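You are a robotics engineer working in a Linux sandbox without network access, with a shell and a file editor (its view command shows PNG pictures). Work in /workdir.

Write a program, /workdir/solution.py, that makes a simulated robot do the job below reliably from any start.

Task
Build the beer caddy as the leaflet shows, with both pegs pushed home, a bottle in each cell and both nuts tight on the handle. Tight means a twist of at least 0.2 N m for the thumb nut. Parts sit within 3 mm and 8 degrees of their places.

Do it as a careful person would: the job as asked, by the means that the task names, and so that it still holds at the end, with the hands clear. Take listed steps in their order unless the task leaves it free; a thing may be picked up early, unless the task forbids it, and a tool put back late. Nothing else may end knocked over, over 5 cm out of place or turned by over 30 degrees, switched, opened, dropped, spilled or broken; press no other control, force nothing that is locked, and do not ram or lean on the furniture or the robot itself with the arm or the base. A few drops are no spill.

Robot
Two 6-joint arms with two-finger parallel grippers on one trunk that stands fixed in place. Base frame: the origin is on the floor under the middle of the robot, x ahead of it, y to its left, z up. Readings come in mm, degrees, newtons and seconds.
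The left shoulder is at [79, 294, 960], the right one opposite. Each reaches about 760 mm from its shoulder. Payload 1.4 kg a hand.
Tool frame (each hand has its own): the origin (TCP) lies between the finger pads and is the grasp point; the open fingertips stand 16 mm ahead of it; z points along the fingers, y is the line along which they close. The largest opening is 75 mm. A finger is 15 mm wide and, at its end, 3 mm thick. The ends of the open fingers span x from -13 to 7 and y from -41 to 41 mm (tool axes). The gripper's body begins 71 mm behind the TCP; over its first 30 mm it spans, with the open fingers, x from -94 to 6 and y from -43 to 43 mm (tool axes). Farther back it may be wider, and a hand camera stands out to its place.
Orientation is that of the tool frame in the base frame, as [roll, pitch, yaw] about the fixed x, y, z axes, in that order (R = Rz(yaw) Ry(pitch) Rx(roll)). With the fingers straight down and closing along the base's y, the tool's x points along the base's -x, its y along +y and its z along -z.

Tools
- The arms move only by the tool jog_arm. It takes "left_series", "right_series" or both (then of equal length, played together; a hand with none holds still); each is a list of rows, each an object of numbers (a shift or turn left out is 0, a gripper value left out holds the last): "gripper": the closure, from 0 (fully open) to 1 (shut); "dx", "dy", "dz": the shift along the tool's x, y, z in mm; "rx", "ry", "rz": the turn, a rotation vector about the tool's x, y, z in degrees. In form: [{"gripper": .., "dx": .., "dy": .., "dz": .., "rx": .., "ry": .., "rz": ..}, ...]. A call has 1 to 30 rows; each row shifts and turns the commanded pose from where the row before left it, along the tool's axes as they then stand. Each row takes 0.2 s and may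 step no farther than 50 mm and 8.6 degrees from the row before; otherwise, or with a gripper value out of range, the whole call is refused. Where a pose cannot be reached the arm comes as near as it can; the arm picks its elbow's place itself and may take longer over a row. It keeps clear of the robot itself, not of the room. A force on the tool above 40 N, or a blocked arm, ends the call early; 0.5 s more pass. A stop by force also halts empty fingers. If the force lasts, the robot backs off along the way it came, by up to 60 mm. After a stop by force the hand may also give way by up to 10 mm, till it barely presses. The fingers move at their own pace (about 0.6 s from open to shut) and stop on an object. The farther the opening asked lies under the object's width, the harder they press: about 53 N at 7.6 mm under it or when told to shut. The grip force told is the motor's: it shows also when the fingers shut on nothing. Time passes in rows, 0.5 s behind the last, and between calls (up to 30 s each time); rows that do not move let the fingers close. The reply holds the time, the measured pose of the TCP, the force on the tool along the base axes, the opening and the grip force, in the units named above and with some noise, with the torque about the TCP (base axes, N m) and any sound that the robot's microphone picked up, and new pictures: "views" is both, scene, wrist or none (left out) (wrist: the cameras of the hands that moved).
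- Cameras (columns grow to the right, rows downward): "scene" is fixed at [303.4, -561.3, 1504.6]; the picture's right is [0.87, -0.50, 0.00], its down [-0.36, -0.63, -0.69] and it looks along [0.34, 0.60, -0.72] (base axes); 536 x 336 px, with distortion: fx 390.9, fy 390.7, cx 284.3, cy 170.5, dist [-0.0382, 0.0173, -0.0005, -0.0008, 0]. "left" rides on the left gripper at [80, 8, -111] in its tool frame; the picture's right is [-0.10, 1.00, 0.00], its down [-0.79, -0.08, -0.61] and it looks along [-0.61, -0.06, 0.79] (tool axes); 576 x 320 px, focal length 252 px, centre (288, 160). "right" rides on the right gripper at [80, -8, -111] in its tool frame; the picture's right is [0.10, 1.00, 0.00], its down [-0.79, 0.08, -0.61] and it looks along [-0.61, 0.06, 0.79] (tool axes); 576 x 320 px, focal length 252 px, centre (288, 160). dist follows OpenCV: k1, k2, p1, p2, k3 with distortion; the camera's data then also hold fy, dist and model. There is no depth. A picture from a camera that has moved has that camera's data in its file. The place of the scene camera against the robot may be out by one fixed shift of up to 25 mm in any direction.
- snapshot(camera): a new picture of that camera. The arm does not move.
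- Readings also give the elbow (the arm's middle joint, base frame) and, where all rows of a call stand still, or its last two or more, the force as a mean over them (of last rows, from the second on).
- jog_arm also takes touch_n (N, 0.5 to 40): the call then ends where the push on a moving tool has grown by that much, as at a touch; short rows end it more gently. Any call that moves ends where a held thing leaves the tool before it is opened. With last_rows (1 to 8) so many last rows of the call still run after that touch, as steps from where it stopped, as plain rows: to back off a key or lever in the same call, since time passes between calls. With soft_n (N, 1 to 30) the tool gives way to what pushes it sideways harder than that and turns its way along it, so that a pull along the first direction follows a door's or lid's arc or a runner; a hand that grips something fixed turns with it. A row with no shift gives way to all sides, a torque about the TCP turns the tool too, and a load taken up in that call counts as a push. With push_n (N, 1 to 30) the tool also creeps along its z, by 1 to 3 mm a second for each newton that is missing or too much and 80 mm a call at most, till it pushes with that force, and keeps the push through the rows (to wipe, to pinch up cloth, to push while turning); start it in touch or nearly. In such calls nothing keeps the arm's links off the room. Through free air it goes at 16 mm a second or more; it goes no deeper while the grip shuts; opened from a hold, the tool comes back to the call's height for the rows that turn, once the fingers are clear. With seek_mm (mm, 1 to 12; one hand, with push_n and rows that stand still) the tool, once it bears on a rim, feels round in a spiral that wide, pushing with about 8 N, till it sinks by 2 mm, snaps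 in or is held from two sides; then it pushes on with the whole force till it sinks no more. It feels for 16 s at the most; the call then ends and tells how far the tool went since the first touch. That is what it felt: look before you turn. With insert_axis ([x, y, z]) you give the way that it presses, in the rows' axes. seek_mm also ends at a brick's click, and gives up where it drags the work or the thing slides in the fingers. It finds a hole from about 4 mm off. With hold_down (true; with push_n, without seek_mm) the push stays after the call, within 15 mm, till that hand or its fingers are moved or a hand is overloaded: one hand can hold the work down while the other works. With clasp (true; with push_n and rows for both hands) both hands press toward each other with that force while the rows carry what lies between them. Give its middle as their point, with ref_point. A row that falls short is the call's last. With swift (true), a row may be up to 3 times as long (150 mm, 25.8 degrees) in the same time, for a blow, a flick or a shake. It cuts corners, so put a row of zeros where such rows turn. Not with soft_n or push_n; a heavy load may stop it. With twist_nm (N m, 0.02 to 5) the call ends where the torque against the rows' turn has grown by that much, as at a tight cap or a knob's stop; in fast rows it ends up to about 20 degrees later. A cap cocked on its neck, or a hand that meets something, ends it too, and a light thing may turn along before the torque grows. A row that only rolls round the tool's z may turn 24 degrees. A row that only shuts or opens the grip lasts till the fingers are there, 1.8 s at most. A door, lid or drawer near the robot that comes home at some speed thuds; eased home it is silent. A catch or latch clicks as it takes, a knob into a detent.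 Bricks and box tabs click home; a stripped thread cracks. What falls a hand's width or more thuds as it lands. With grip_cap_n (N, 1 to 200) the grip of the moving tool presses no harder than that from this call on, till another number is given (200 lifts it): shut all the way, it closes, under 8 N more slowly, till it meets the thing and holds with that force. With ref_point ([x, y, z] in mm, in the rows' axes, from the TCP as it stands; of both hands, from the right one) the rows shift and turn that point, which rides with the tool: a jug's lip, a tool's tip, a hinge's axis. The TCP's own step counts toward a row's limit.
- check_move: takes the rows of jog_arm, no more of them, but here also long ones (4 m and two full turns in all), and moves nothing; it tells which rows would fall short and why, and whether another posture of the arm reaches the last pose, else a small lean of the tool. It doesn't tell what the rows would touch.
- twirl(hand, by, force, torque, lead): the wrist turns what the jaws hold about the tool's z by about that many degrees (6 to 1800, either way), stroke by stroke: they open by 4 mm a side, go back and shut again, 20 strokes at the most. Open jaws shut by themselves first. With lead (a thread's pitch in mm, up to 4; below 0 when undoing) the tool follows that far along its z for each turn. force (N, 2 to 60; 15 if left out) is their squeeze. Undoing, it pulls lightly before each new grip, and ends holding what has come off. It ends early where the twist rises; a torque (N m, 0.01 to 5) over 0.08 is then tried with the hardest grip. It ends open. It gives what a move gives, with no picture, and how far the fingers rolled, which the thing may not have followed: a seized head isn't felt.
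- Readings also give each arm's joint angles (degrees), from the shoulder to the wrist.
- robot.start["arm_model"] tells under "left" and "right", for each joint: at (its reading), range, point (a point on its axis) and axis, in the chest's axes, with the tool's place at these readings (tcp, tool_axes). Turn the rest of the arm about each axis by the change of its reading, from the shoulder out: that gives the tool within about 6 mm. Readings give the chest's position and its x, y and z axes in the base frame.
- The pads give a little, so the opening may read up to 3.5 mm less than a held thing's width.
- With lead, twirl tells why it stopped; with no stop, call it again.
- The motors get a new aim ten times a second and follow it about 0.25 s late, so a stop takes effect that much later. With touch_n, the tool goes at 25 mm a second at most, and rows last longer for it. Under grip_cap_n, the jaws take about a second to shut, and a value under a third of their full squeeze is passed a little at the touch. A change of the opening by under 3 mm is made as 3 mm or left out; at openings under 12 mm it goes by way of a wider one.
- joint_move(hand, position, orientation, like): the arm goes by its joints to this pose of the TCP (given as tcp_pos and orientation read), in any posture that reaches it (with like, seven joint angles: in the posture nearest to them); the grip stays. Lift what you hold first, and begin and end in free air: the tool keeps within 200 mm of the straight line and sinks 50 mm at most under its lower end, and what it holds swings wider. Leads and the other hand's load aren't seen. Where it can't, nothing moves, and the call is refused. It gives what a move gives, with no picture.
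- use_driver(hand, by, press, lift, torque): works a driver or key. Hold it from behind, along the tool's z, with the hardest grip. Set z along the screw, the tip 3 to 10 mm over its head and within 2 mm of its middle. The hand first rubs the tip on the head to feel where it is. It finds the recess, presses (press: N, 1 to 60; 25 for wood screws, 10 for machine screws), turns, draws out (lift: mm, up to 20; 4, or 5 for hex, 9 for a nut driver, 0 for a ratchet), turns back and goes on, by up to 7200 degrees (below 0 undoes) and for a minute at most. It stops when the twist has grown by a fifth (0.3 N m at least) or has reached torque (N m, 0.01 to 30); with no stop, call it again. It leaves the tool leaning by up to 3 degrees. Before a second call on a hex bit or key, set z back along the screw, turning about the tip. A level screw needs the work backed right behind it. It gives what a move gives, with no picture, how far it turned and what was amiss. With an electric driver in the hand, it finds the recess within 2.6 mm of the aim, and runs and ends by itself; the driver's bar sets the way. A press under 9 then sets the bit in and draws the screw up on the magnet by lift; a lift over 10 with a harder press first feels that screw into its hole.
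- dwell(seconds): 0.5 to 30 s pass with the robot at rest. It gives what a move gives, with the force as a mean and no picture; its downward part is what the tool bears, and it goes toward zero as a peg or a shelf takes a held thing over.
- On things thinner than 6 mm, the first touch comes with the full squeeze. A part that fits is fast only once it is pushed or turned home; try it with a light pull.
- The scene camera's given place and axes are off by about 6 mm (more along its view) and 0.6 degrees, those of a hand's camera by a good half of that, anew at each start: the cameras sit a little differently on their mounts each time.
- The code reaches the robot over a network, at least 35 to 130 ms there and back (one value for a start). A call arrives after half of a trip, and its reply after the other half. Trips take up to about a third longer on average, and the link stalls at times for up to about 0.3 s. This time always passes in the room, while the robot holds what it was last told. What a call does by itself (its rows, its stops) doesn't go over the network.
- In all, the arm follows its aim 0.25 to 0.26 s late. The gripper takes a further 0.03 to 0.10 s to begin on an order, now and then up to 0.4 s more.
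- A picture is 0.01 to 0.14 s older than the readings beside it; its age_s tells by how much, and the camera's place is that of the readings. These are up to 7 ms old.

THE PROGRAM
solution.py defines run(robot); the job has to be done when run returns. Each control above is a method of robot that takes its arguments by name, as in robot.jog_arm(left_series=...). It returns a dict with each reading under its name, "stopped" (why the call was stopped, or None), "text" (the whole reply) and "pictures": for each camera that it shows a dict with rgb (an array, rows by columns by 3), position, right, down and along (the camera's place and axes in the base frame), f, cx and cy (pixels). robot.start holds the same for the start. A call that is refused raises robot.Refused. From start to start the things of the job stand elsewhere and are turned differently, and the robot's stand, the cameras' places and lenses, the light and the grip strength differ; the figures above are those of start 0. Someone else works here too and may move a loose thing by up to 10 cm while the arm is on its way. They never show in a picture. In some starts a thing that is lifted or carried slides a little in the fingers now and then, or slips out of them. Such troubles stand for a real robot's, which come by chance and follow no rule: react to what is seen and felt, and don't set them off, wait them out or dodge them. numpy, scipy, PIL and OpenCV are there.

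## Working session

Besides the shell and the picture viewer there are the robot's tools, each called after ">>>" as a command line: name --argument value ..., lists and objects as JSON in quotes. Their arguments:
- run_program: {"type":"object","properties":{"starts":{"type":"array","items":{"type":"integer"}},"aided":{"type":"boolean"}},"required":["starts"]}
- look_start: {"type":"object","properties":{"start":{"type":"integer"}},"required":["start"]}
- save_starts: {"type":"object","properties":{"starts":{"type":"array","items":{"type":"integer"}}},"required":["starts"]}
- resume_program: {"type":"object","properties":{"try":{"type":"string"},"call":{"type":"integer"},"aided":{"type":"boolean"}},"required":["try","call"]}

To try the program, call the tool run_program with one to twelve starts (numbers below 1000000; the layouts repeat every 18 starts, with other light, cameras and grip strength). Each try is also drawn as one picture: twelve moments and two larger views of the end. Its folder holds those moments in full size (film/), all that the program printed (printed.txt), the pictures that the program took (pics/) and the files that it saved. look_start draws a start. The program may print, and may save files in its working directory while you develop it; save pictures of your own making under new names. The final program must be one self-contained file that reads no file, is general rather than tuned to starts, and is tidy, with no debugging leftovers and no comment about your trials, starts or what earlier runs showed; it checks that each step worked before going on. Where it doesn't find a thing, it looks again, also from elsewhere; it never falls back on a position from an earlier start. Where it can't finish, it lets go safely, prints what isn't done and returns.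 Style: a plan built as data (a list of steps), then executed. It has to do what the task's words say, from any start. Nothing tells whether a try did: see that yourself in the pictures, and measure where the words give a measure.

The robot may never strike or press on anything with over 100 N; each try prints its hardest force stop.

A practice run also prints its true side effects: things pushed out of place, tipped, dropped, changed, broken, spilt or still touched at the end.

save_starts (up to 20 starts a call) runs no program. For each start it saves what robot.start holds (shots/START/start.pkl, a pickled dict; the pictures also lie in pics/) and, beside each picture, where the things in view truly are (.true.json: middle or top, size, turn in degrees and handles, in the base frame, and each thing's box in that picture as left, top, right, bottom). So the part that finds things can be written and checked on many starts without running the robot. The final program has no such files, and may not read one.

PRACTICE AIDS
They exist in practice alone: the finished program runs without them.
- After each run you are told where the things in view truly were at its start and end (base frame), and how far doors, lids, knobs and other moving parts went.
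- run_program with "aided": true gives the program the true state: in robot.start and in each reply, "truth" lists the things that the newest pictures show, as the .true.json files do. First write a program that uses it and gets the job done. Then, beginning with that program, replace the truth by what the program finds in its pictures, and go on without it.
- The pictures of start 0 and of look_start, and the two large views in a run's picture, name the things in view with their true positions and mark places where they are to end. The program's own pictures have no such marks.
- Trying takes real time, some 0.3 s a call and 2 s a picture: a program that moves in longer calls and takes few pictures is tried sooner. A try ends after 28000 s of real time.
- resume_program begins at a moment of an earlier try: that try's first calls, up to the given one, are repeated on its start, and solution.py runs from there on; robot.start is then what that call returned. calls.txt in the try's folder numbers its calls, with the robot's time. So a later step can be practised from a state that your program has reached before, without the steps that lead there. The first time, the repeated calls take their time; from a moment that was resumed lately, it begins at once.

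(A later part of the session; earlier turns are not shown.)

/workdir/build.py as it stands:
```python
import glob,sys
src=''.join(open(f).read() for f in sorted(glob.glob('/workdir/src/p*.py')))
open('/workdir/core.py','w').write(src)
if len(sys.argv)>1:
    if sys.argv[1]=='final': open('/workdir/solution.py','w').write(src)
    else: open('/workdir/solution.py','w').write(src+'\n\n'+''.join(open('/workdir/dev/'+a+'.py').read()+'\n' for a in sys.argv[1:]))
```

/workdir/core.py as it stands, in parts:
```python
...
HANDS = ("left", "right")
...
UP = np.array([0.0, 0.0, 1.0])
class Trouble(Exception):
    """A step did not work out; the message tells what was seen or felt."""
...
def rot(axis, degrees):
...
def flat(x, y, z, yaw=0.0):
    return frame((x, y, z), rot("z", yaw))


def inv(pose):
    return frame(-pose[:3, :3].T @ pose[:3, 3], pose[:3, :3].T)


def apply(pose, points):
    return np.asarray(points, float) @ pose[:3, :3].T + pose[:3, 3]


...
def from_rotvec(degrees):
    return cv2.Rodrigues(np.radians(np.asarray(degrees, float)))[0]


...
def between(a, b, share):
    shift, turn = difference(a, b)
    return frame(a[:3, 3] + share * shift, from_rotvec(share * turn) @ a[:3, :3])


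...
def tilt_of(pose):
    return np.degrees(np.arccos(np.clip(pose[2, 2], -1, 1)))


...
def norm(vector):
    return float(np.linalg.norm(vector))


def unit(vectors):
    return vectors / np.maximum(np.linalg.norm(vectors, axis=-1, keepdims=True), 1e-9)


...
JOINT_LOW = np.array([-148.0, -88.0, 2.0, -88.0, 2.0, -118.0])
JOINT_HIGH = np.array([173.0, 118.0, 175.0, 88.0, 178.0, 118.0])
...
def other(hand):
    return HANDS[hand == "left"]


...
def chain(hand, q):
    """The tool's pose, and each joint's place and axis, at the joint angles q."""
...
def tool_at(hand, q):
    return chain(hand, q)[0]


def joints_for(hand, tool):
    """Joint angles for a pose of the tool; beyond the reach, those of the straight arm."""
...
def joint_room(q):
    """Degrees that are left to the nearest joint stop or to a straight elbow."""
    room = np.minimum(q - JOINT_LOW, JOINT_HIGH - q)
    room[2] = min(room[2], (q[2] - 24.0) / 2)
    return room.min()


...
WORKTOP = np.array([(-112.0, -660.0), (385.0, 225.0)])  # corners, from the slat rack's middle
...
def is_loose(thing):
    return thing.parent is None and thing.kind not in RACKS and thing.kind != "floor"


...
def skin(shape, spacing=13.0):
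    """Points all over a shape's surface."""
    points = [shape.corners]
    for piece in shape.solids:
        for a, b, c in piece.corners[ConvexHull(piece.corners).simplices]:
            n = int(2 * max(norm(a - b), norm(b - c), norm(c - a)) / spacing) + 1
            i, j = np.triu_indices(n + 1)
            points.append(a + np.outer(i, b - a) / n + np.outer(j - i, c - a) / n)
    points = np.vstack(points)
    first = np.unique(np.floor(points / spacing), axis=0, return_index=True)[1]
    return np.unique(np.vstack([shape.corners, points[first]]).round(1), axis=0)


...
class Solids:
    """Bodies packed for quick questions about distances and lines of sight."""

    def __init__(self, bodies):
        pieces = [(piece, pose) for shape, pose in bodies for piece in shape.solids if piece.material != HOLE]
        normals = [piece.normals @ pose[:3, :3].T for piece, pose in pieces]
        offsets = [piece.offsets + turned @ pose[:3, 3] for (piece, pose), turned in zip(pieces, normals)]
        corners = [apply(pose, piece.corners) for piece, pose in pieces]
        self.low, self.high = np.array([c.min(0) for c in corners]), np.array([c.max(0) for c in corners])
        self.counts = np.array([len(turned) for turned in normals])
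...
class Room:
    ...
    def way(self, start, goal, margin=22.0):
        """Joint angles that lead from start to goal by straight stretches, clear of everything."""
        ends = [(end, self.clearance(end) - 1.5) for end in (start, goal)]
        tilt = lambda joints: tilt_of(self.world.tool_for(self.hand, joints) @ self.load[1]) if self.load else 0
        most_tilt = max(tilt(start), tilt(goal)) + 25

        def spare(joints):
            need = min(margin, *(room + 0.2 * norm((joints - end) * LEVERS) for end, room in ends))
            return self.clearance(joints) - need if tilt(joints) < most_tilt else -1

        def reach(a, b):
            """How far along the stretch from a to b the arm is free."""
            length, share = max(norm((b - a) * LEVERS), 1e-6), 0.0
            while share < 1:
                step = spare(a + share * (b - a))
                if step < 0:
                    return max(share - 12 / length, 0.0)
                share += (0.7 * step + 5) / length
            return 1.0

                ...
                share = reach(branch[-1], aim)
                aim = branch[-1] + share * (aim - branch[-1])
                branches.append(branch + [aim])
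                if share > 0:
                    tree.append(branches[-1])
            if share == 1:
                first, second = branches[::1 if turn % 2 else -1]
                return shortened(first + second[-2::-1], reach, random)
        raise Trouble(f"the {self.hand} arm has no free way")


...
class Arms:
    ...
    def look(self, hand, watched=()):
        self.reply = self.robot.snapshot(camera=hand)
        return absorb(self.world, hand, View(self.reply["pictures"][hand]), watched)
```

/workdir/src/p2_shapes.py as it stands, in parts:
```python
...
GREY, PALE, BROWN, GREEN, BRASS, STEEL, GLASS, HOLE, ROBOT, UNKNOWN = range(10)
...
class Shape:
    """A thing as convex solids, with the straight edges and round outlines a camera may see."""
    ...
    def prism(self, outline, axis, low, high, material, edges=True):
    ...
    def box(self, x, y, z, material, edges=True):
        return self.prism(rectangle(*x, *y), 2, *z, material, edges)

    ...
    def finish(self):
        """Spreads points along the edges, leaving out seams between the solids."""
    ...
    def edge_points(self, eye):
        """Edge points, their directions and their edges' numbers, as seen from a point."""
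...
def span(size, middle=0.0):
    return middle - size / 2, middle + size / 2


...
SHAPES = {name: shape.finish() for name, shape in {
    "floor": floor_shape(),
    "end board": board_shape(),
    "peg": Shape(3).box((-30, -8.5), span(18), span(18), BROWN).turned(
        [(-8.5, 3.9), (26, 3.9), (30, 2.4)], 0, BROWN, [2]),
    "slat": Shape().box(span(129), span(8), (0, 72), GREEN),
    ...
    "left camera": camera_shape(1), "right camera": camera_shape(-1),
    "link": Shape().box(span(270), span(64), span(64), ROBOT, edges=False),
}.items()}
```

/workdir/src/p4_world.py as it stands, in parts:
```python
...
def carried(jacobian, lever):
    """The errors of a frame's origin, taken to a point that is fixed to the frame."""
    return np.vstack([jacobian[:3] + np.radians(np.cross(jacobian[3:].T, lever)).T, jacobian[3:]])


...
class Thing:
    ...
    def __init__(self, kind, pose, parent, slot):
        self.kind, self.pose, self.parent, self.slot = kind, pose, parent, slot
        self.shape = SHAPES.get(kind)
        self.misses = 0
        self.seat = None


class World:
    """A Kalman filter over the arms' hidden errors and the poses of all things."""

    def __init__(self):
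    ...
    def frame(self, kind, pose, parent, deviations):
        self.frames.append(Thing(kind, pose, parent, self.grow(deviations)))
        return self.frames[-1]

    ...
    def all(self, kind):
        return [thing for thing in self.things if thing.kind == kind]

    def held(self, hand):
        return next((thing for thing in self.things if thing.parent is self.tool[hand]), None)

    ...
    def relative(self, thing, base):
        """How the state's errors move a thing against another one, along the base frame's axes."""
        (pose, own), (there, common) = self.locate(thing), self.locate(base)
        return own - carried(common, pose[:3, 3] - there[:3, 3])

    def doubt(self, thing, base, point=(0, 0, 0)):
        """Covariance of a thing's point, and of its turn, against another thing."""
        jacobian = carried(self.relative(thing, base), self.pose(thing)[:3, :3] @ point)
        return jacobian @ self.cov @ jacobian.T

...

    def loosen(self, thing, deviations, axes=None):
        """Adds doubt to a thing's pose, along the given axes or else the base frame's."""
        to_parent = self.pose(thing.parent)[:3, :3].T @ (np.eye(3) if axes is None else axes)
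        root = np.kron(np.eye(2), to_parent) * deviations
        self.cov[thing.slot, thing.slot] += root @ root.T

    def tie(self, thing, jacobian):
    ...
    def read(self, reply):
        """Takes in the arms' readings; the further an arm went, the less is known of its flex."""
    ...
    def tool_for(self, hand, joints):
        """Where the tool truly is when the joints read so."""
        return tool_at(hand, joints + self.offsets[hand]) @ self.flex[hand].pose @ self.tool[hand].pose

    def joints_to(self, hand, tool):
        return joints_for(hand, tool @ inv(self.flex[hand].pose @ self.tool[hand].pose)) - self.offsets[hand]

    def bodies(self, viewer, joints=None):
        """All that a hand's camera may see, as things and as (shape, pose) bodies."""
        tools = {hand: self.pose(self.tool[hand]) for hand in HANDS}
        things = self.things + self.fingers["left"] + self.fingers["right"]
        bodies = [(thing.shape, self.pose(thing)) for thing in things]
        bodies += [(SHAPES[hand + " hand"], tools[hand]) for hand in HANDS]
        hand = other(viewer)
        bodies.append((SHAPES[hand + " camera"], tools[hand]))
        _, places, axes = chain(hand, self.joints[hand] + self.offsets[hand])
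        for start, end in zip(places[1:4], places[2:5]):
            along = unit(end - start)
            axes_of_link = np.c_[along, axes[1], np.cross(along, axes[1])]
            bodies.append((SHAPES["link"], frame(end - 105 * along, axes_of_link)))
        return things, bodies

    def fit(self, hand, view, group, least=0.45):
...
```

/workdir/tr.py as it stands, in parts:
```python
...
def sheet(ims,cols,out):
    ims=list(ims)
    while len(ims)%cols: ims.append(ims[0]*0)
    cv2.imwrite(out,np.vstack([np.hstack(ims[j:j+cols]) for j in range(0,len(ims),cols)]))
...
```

View /workdir/v/a.png

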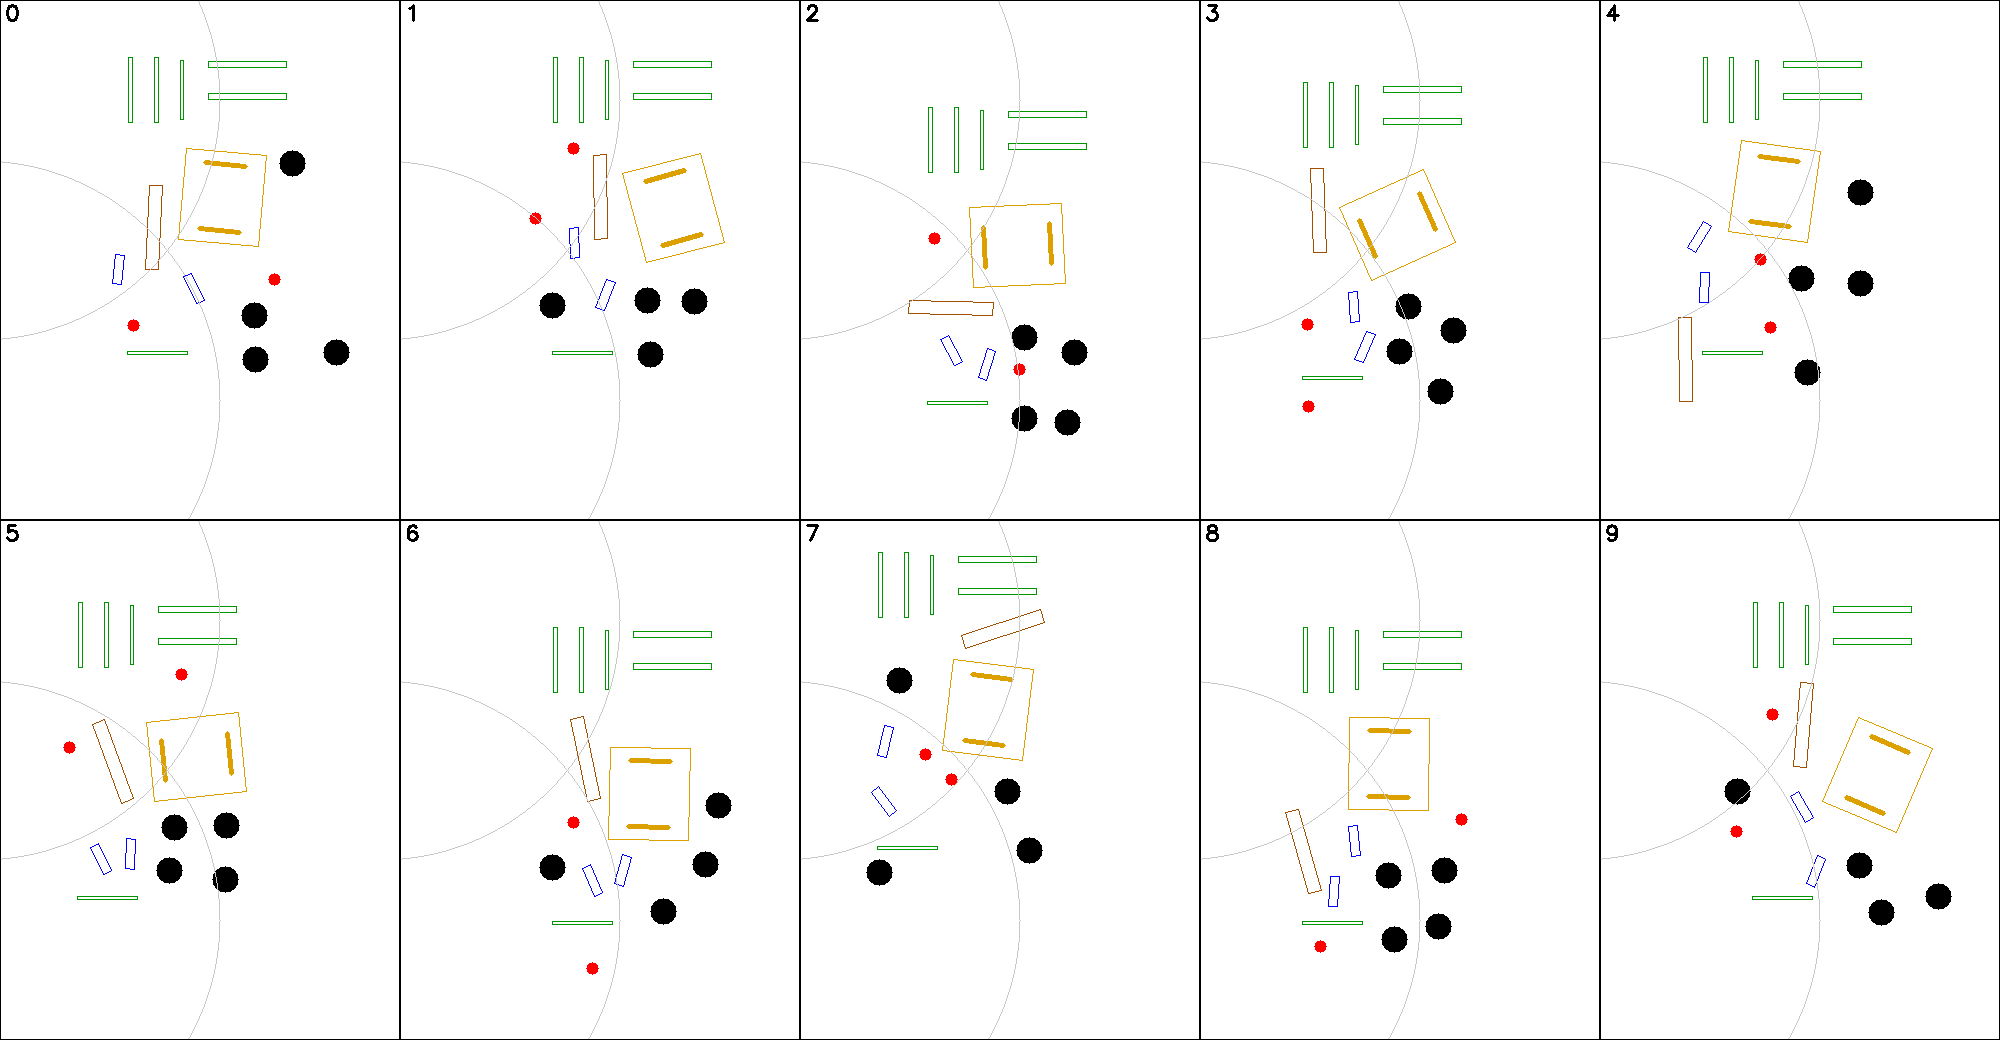

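View /workdir/v/b.png

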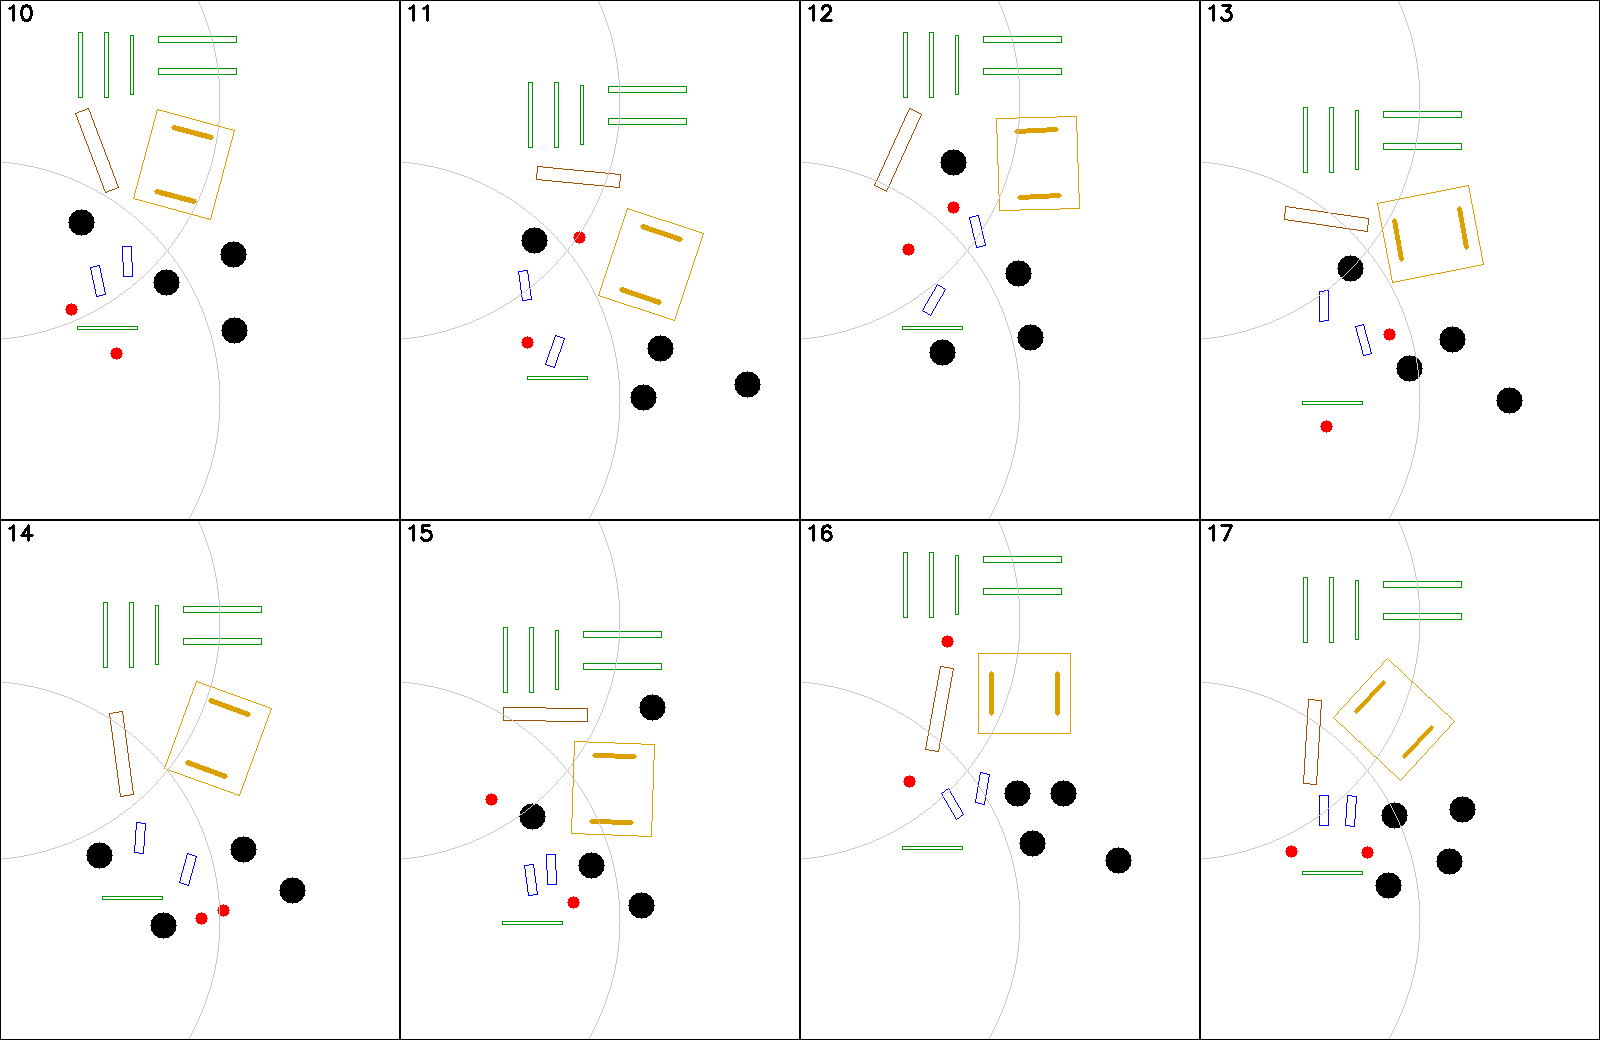

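View /workdir/v/c.png

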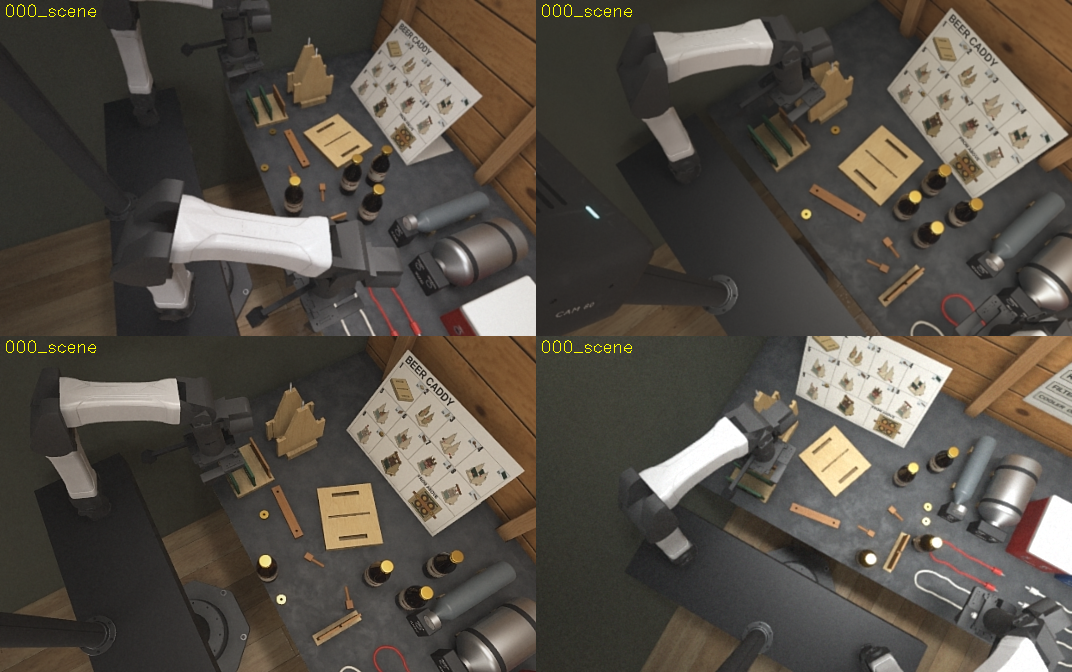

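```bash
cd /workdir; python - <<'E'
import re
s=open('src/p4_world.py').read()
s=s.replace('''        self.shape = SHAPES.get(kind)
        self.misses = 0
        self.seat = None
''','''        self.misses = 0
        self.seat = None

    @property
    def shape(self):
        return SHAPES[self.kind]
''')
s=s.replace('''    def loosen(self, thing, deviations, axes=None):
        """Adds doubt to a thing's pose, along the given axes or else the base frame's."""
        to_parent = self.pose(thing.parent)[:3, :3].T @ (np.eye(3) if axes is None else axes)
        root = np.kron(np.eye(2), to_parent) * deviations
        self.cov[thing.slot, thing.slot] += root @ root.T
''','''    def loosen(self, thing, deviations, about=None):
        """Adds doubt to a thing's pose, in the given frame or else along the base's axes."""
        origin = self.pose(thing)[:3, 3]
        about = frame(origin) if about is None else about
        root = carried(np.kron(np.eye(2), about[:3, :3]) * deviations, origin - about[:3, 3])
        root = np.kron(np.eye(2), self.pose(thing.parent)[:3, :3].T) @ root
        self.cov[thing.slot, thing.slot] += root @ root.T
''')
s=s.replace('''    def bodies(self, viewer, joints=None):
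        """All that a hand's camera may see, as things and as (shape, pose) bodies."""
        tools = {hand: self.pose(self.tool[hand]) for hand in HANDS}
        things = self.things + self.fingers["left"] + self.fingers["right"]
        bodies = [(thing.shape, self.pose(thing)) for thing in things]
        bodies += [(SHAPES[hand + " hand"], tools[hand]) for hand in HANDS]
        hand = other(viewer)
        bodies.append((SHAPES[hand + " camera"], tools[hand]))
        _, places, axes = chain(hand, self.joints[hand] + self.offsets[hand])
        for start, end in zip(places[1:4], places[2:5]):
            along = unit(end - start)
            axes_of_link = np.c_[along, axes[1], np.cross(along, axes[1])]
            bodies.append((SHAPES["link"], frame(end - 105 * along, axes_of_link)))
        return things, bodies
''','''    def arm_bodies(self, hand, joints, opening):
        """An arm as (shape, pose) bodies: two fingers, the hand, its camera and the links."""
        tool = self.tool_for(hand, joints)
        bodies = [(shape, tool @ pose) for shape, pose in gripper_bodies(hand, opening)]
        _, places, axes = chain(hand, joints + self.offsets[hand])
        for start, end, kind in zip(places[1:4], places[2:5], ("link", "link", "wrist")):
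            along = unit(end - start)
            bodies.append((SHAPES[kind], frame((start + end) / 2, np.c_[along, axes[1], np.cross(along, axes[1])])))
        return bodies

    def bodies(self, viewer):
        """All that a hand's camera may see, as things and as (shape, pose) bodies."""
        things = self.things + self.fingers["left"] + self.fingers["right"]
        bodies = [(thing.shape, self.pose(thing)) for thing in things]
        bodies.append((SHAPES[viewer + " hand"], self.pose(self.tool[viewer])))
        hand = other(viewer)
        return things, bodies + self.arm_bodies(hand, self.joints[hand], self.opening[hand])[2:]
''')
open('src/p4_world.py','w').write(s)
s=open('src/p2_shapes.py').read()
s=s.replace('''    "link": Shape().box(span(270), span(64), span(64), ROBOT, edges=False),
}.items()}
''','''    "link": Shape().box(span(310), span(70), span(70), ROBOT, edges=False),
    "wrist": Shape().box(span(140), span(70), span(80), ROBOT, edges=False),
}.items()}


def gripper_bodies(hand, opening):
    return [(SHAPES["finger +"], frame((0, opening / 2, 0))), (SHAPES["finger -"], frame((0, -opening / 2, 0))),
            (SHAPES[hand + " hand"], frame()), (SHAPES[hand + " camera"], frame())]
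''')
open('src/p2_shapes.py','w').write(s)
E
cat > src/p6_planning.py <<'E'


# ---------------------------------------------------------------- room to move, ways and viewpoints

LEVERS = np.array([8.0, 8.0, 7.0, 4.5, 3.2, 2.2])  # mm that the hand goes for a degree of each joint
TRUNK = Shape().box((-300, 110), span(440), (0, 1100), ROBOT).finish()
# From the slat rack's middle: the bench; the wall, leaflet and brewing gear that border the work;
# and the space in which a bottle may stand that has not been found.
BENCH = Shape().box((-112, 600), (-1500, 225), (-60, -9), GREY).finish()
BORDER = (Shape().box((-600, 600), (225, 300), (-700, 900), GREY).box((520, 600), (-1500, 225), (0, 900), GREY)
          .prism([(345, 0), (440, 300), (520, 300), (520, 0)], 1, -500, 90, GREY)
          .box((178, 520), (-1500, -594), (0, 135), GREY).box((215, 520), (-1500, -680), (0, 300), GREY)
          .box((-80, 178), (-1500, -612), (0, 18), GREY).finish())
UNSEEN = Shape().box(*WORKTOP.T, (0, 168), GREY).finish()


@functools.cache
def skin(shape, spacing):
    """Points all over a shape's surface."""
    points = [shape.corners]
    for piece in shape.solids:
        for a, b, c in piece.corners[ConvexHull(piece.corners).simplices]:
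            n = int(2 * max(norm(a - b), norm(b - c), norm(c - a)) / spacing) + 1
            i, j = np.triu_indices(n + 1)
            points.append(a + np.outer(i, b - a) / n + np.outer(j - i, c - a) / n)
    points = np.vstack(points)
    first = np.unique(np.floor(points / spacing), axis=0, return_index=True)[1]
    return np.unique(np.vstack([shape.corners, points[first]]).round(1), axis=0)


def skins(bodies, spacing=11.0):
    return [apply(pose, skin(shape, spacing)) for shape, pose in bodies]


class Solids:
    """Bodies packed for quick questions about distances and lines of sight."""

    def __init__(self, bodies):
        pieces = [(number, piece, pose) for number, (shape, pose) in enumerate(bodies)
                  for piece in shape.solids if piece.material != HOLE]
        normals = [piece.normals @ pose[:3, :3].T for _, piece, pose in pieces]
        offsets = [piece.offsets + turned @ pose[:3, 3] for (_, piece, pose), turned in zip(pieces, normals)]
        corners = [apply(pose, piece.corners) for _, piece, pose in pieces]
        self.low, self.high = np.array([c.min(0) for c in corners]), np.array([c.max(0) for c in corners])
        self.size, self.owner = len(bodies), np.array([number for number, *_ in pieces])
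        self.counts = np.array([len(turned) for turned in normals])
        self.planes = np.c_[np.vstack(normals), -np.concatenate(offsets)].astype(np.float32)

    def near(self, points, reach):
        chosen = ((self.low < points.max(0) + reach) & (self.high > points.min(0) - reach)).all(1)
        counts = self.counts[chosen]
        return self.owner[chosen], self.planes[np.repeat(chosen, self.counts)], np.cumsum(counts) - counts

    def gaps(self, points, most=40.0):
        """For each body, how near the nearest of the points comes to it."""
        owner, planes, starts = self.near(points, most)
        gaps = np.full(self.size, most)
        if len(starts):
            heights = planes[:, :3] @ points.T.astype(np.float32) + planes[:, 3:]
            np.minimum.at(gaps, owner, np.maximum.reduceat(heights, starts).min(1))
        return gaps

    def in_sight(self, eye, points):
        _, planes, starts = self.near(np.vstack([points, eye]), 0)
        if not len(starts):
            return np.ones(len(points), bool)
        rate = planes[:, :3] @ (points - eye - 2 * unit(points - eye)).T.astype(np.float32)
        cross = -(planes[:, :3] @ eye + planes[:, 3])[:, None] / np.where(np.abs(rate) < 1e-6, 1e-6, rate)
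        entry = np.maximum.reduceat(np.where(rate < 0, cross, 0), starts)
        leave = np.minimum.reduceat(np.where(rate >= 0, cross, 1), starts)
        return ~(np.maximum(entry, 0) < np.minimum(leave, 1)).any(0)


class Room:
    """The space that one arm has among all that it must not touch.

    loaded: with what the hand carries; alone: as if the other arm were not there."""

    def __init__(self, world, hand, opening=None, ignore=(), extra=(), loaded=True, alone=False):
        self.world, self.hand, held = world, hand, world.held(hand)
        self.load = [(held.shape, held.pose)] if held and loaded else []
        self.gripper = gripper_bodies(hand, world.opening[hand] if opening is None else opening)
        self.parts = skins(self.gripper + self.load)
        self.things = [thing for thing in world.things if thing is not held and thing not in ignore]
        self.bodies = [(thing.shape, world.pose(thing)) for thing in self.things] + list(extra)
        if not alone:
            self.bodies += world.arm_bodies(other(hand), world.joints[other(hand)], world.opening[other(hand)])
        if world.bench is not None:
            self.bodies += [(BORDER, world.bench), (BENCH, world.bench)]
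        unseen = [(UNSEEN, world.bench)] * (world.bench is not None and len(world.all("bottle")) < 4)
        self.solids = Solids(self.bodies + unseen + [(TRUNK, frame())])

    def gaps(self, joints):
        tool = self.world.tool_for(self.hand, joints)
        places = chain(self.hand, joints + self.world.offsets[self.hand])[1]
        links = np.vstack([np.linspace(places[2], places[3], 7), places[4], (places[3] + places[4]) / 2])
        gaps = [self.solids.gaps(apply(tool, points)) for points in self.parts]
        return np.min(gaps + [self.solids.gaps(links, 85.0) - 45], axis=0)

    def clearance(self, joints):
        return float(self.gaps(joints).min())

    def judge(self, tools, margin=4.0):
        """The cost of having the tool at these poses, and the loose things that are in its way."""
        joints = [self.world.joints_to(self.hand, tool) for tool in tools]
        spare = min(map(joint_room, joints))
        if spare < 2.5:
            return np.inf, []
        gaps = np.min([self.gaps(angles) for angles in joints], axis=0)
        loose = [n for n, thing in enumerate(self.things) if is_loose(thing) and gaps[n] < margin + 3]
        free = np.delete(gaps, loose).min()
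        cost = 4 / (min(spare, 20) + 2) + 6 / (min(free, 20) + 2) + 3 * len(loose) if free >= margin else np.inf
        return cost, [self.things[n] for n in loose]

    def way(self, start, goal, margin=22.0):
        """Joint angles that lead from start to goal by straight stretches, clear of everything."""
        ends = [(end, self.gaps(end) - 1.5) for end in (start, goal)]

        def tilt(joints):
            return tilt_of(self.world.tool_for(self.hand, joints) @ self.load[0][1]) if self.load else 0

        def reach(a, b):
            """How far along the stretch from a to b the arm is free."""
            length, share = max(norm((b - a) * LEVERS), 1e-6), 0.0
            while share < 1:
                joints = a + share * (b - a)
                need = np.min([gaps + 0.15 * norm((joints - end) * LEVERS) for end, gaps in ends], axis=0)
                spare = (self.gaps(joints) - np.minimum(need, margin)).min()
                if spare < 0 or tilt(joints) > most_tilt:
                    return max(share - 20 / length, 0.0)
                share += (spare + 6) / length
            return 1.0

        most_tilt = max(tilt(start), tilt(goal)) + 25
        if reach(start, goal) == 1:
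            return [start, goal]
        trees, random = ([[start]], [[goal]]), self.world.random
        for turn in range(700):
            aim = self.detour(start, goal, turn)
            branches = []
            for tree in trees[::1 if turn % 2 else -1]:
                branch = min(tree, key=lambda way: norm((way[-1] - aim) * LEVERS))
                share = reach(branch[-1], aim)
                aim = branch[-1] + share * (aim - branch[-1])
                branches.append(branch + [aim])
                if share > 0:
                    tree.append(branches[-1])
            if share == 1:
                first, second = branches[::1 if turn % 2 else -1]
                return shortened(first + second[-2::-1], reach, random)
        raise Trouble(f"the {self.hand} arm has no free way")

    def detour(self, start, goal, turn):
        """Joint angles to try a way through: mostly higher than the straight stretch, wider each turn."""
        random = self.world.random
        tool = between(tool_at(self.hand, start), tool_at(self.hand, goal), np.clip(random.uniform(-0.3, 1.3), 0, 1))
        size = random.uniform(0.2, 1) * min(1 + turn / 60, 3)
        shift = size * (random.normal(size=3) * 45 + 70 * UP)
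        tool = frame(tool[:3, 3] + shift, from_rotvec(size * random.normal(size=3) * [5, 5, 12]) @ tool[:3, :3])
        return np.clip(joints_for(self.hand, tool), JOINT_LOW + [3, 3, 26, 3, 8, 3], JOINT_HIGH - [3, 3, 3, 3, 8, 3])


def shortened(way, reach, random):
    for _ in range(4):
        corners = [way[0]]
        for here, after in zip(way[1:], way[2:]):
            corners += [here] * bool(reach(corners[-1], after) < 1)
        way = corners + way[-1:]
        if len(way) <= 3:
            break
        i = random.integers(len(way) - 3)
        middle = (way[i + 1] + way[i + 2]) / 2
        if reach(way[i], middle) == 1 and reach(middle, way[i + 3]) == 1:
            way[i + 1:i + 3] = [middle]
    return way


class Outlook:
    """Chooses from where a hand's camera is to look."""

    def __init__(self, world, hand, **room):
        self.world, self.hand, self.room = world, hand, Room(world, hand, **room)
        self.mount, self.solids = world.camera[hand].pose, Solids(self.room.bodies + [(TRUNK, frame())])
        self.screen = Solids([(shape, inv(self.mount) @ pose) for shape, pose in self.room.gripper[:3] + self.room.load])

    def shown(self, camera, points):
        local = apply(inv(camera), points)
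        shown = (np.abs(local[:, :2]) < local[:, 2:] * [1.05, 0.57]).all(1) & (local[:, 2] > 50)
        shown[shown] = self.screen.in_sight(np.zeros(3), local[shown])
        shown[shown] = self.solids.in_sight(camera[:3, 3], points[shown])
        return shown

    def telling(self, camera, thing, point):
        """The information that a picture would give on a thing's shift and turn at a point."""
        pose = self.world.pose(thing)
        places, tangents, labels = thing.shape.edge_points(apply(inv(pose), camera[:3, 3]))
        places, tangents = apply(pose, places), tangents @ pose[:3, :3].T
        shown = self.shown(camera, places)
        rays, labels = places[shown] - camera[:3, 3], labels[shown]
        pull = np.cross(unit(rays), tangents[shown]) * 252 / (rays @ camera[:3, 2:3])
        effect = np.c_[pull, np.radians(np.cross(places[shown] - point, pull))]
        weight = thing.shape.spacing / 10 / (0.12 + 0.015 * np.bincount(labels, minlength=1)[labels])
        return (effect.T * weight) @ effect + np.eye(6) * 1e-3

    def choose(self, point, cost, farthest=420):
        """Joint angles from which the camera faces a point, in the order of their cost."""
        world, random, found = self.world, self.world.random, []

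        def judge(sight):
            azimuth, elevation, distance, across, down, roll = sight
            line = rot("z", azimuth) @ rot("y", elevation)
            turn = line @ rot("y", 90) @ rot("z", 90 + roll) @ rot("y", across) @ rot("x", down)
            camera = frame(point - distance * line[:, 0], turn)
            joints = world.joints_to(self.hand, camera @ inv(self.mount))
            if joint_room(joints) > 4 and distance > 110 and self.room.clearance(joints) > 24:
                way = norm((joints - world.joints[self.hand]) * LEVERS)
                found.append((cost(camera) + way / 4000, tuple(sight), joints))

        for _ in range(4000):
            if len(found) < 50:
                judge(random.uniform([-120, 5, 130, -38, -22, -40], [120, 85, farthest, 38, 22, 40]))
        for _ in range(70 * bool(found)):
            best = sorted(found, key=lambda entry: entry[0])[random.integers(min(3, len(found)))]
            judge(best[1] + random.normal(size=6) * [8, 6, 20, 8, 6, 10])
        return [joints for *_, joints in sorted(found, key=lambda entry: entry[0])]

    def on_pair(self, thing, bases, point, weights):
        """Views that tell most on how a thing's point stands to the others; weights tell what matters."""
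        known = np.linalg.inv(self.world.doubt(thing, bases[0], point) + np.eye(6) * 1e-4)

        def cost(camera):
            noise = np.linalg.inv(self.telling(camera, thing, point))
            noise += np.linalg.inv(sum(self.telling(camera, base, point) for base in bases))
            ray = point - camera[:3, 3]
            noise[:3, :3] += (ray @ ray * np.eye(3) + 30 * np.outer(ray, ray)) * 0.0005 ** 2
            return np.log(np.diag(np.linalg.inv(known + np.linalg.inv(noise))) @ np.square(weights)) / 2

        return self.choose(point, cost)

    def on_points(self, points, weights):
        """Views that show most of some points, and from near."""
        def cost(camera):
            nearness = np.minimum(330 / np.linalg.norm(points - camera[:3, 3], axis=1), 1) ** 2
            return -np.log((weights * nearness) @ self.shown(camera, points) + 1e-3)

        return self.choose(points[self.world.random.choice(len(points), p=weights / weights.sum())], cost)
E
python - <<'E'
s=open('/workdir/src/p4_world.py').read()
s=s.replace('''    def doubt(self, thing, base, point=(0, 0, 0)):
        """Covariance of a thing's point, and of its turn, against another thing."""
        jacobian = carried(self.relative(thing, base), self.pose(thing)[:3, :3] @ point)
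''','''    def doubt(self, thing, base, point):
        """Covariance of a thing's shift at a point, and of its turn, against another thing."""
        jacobian = carried(self.relative(thing, base), point - self.pose(thing)[:3, 3])
''')
open('/workdir/src/p4_world.py','w').write(s)
E
python build.py; python - <<'E'
import pickle,numpy as np
for r in('005_start5','006_start5','007_start5'):
    try:
        L=pickle.load(open(f'/workdir/runs/{r}/log.pkl','rb')); print(r,len(L),type(L[3]), (list(L[3]) if isinstance(L[3],dict) else [type(x) for x in L[3]]))
        for x in L[3] if not isinstance(L[3],dict) else []:
            if isinstance(x,dict): print(list(x))
    except Exception as e: print(r,e)
E
```

```text
005_start5 54 <class 'dict'> ['stopped', 'text', 'time', 'left_tcp_pos', 'left_orientation', 'left_ft_force', 'left_mean force', 'left_ft_torque', 'left_gripper_width', 'left_finger_force', 'left_joint angles', 'left_elbow', 'right_tcp_pos', 'right_orientation', 'right_ft_force', 'right_mean force', 'right_ft_torque', 'right_gripper_width', 'right_finger_force', 'right_joint angles', 'right_elbow', "left joints allow a turn about the tool's z of", 'chest position', 'chest axes', 'pictures']
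006_start5 21 <class 'dict'> ['stopped', 'text', 'time', 'left_tcp_pos', 'left_orientation', 'left_ft_force', 'left_mean force', 'left_ft_torque', 'left_gripper_width', 'left_finger_force', 'left_joint angles', 'left_elbow', 'right_tcp_pos', 'right_orientation', 'right_ft_force', 'right_mean force', 'right_ft_torque', 'right_gripper_width', 'right_finger_force', 'right_joint angles', 'right_elbow', "left joints allow a turn about the tool's z of", 'chest position', 'chest axes', 'pictures']
007_start5 333 <class 'tuple'> [<class 'tuple'>, <class 'numpy.ndarray'>, <class 'dict'>]
['stopped', 'text', 'time', 'left_tcp_pos', 'left_orientation', 'left_ft_force', 'left_ft_torque', 'left_gripper_width', 'left_finger_force', 'left_joint angles', 'left_elbow', 'right_tcp_pos', 'right_orientation', 'right_ft_force', 'right_ft_torque', 'right_gripper_width', 'right_finger_force', 'right_joint angles', 'right_elbow', "left joints allow a turn about the tool's z of", 'chest position', 'chest axes', 'pictures']
```

```bash
cd /workdir; cat > k1.py <<'E'
from tr import *
L=pickle.load(open('runs/007_start5/log.pkl','rb'))
print(L[0][0],L[0][1].shape, L[100][0]); print(L[100][2]['text'])
D=[]
for tag,C,r in L:
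    h='left' if 'left' in str(tag) or 'right' not in str(tag) else 'right'
    T=frame(r[h+'_tcp_pos'],Rotation.from_euler('xyz',r[h+'_orientation'],degrees=True).as_matrix())
    q=joints_for(h,T); a=joints_for(h,C) 
    tool,places,axes=chain(h,q)
    tau=np.cross(axes,tool[:3,3]-places)@np.array(r[h+'_ft_force'])/1000+axes@np.array(r[h+'_ft_torque'])
    if np.abs(a-q).max()<8 and not r['stopped']: D.append((a-q,tau,q))
lag,tau,q=map(np.array,zip(*D)); print(len(lag))
import matplotlib; matplotlib.use('Agg'); import matplotlib.pyplot as P
f,ax=P.subplots(2,3,figsize=(13,7))
for j in range(6):
    ax.flat[j].scatter(lag[:,j],tau[:,j],c=np.arange(len(lag)),s=8); k=np.polyfit(lag[:,j],tau[:,j],1); ax.flat[j].set_title(str(k.round(3)))
P.savefig('v/a.png')
E
OMP_NUM_THREADS=1 python k1.py
```

```text
near (4, 4) ('near', 'ramp', 4)
time: 83.3
left_tcp_pos: [332.9, 132.3, 930.7]
left_orientation: [179.1, 5.6, 160.1]
left_ft_force: [0.7, -0.7, -0.1]
left_ft_torque: [-0.01, 0.03, -0.02]
left_gripper_width: 75.0
left_finger_force: 0.1
left_joint angles: [31.1, 15.8, 0.0, 97.0, 61.8, 92.0, 11.1]
left_elbow: [139.0, 251.9, 1213.9]
right_tcp_pos: [290.7, -416.7, 960.8]
right_orientation: [-179.1, -0.8, 179.9]
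right_ft_force: [-0.3, 0.7, 0.6]
right_ft_torque: [-0.01, 0.0, 0.01]
right_gripper_width: 75.0
right_finger_force: 0.0
right_joint angles: [-22.4, 6.3, 0.0, 102.5, 71.6, 91.2, -22.2]
right_elbow: [104.9, -318.9, 1221.9]
left joints allow a turn about the tool's z of: [130.0, -110.0]
chest position: [0.2, -0.1, 960.0]
chest axes: [[1.0, 0.0, 0.0], [0.0, 1.0, 0.0], [0.0, 0.0, 1.0]]
332Traceback (most recent call last):
  File "/workdir/k1.py", line 13, in <module>
    import matplotlib; matplotlib.use('Agg'); import matplotlib.pyplot as P
    ^^^^^^^^^^^^^^^^^
ModuleNotFoundError: No module named 'matplotlib'
```

```bash
cd /workdir; cat >> tr.py <<'E'
def plot(series,title='',size=(420,300),line=False):
    """series: list of (x,y[,colour])"""
    W,H=size; im=np.full((H,W,3),255,np.uint8); xs=np.concatenate([s[0] for s in series]); ys=np.concatenate([s[1] for s in series])
    x0,x1,y0,y1=xs.min(),xs.max()+1e-9,ys.min(),ys.max()+1e-9
    P=lambda x,y:(int(40+(x-x0)/(x1-x0)*(W-50)),int(H-20-(y-y0)/(y1-y0)*(H-45)))
    if x0<0<x1: cv2.line(im,P(0,y0),P(0,y1),(200,200,200))
    if y0<0<y1: cv2.line(im,P(x0,0),P(x1,0),(200,200,200))
    for k,s in enumerate(series):
        c=[(200,0,0),(0,0,220),(0,150,0),(0,0,0),(200,0,200),(0,160,200)][k%6]; pts=[P(x,y) for x,y in zip(s[0],s[1])]
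        for p in pts: cv2.circle(im,p,2,c,-1)
        if line: cv2.polylines(im,[np.array(pts)],False,c)
    for t,p in((title,(45,14)),('%.3g'%y1,(0,30)),('%.3g'%y0,(0,H-22)),('%.3g'%x0,(35,H-4)),('%.3g'%x1,(W-45,H-4))): cv2.putText(im,t,p,0,0.42,(0,0,0))
    return im
E
python - <<'E'
s=open('/workdir/k1.py').read()
s=s[:s.index('import matplotlib')]+'''sheet([plot([(lag[:,j],tau[:,j])],str(np.polyfit(lag[:,j],tau[:,j],1).round(3))) for j in range(6)],3,'v/a.png')
'''
s=s.replace("print(L[0][0],L[0][1].shape, L[100][0]); print(L[100][2]['text'])","")
open('/workdir/k1.py','w').write(s)
E
OMP_NUM_THREADS=1 python k1.py
```

```text
332
```

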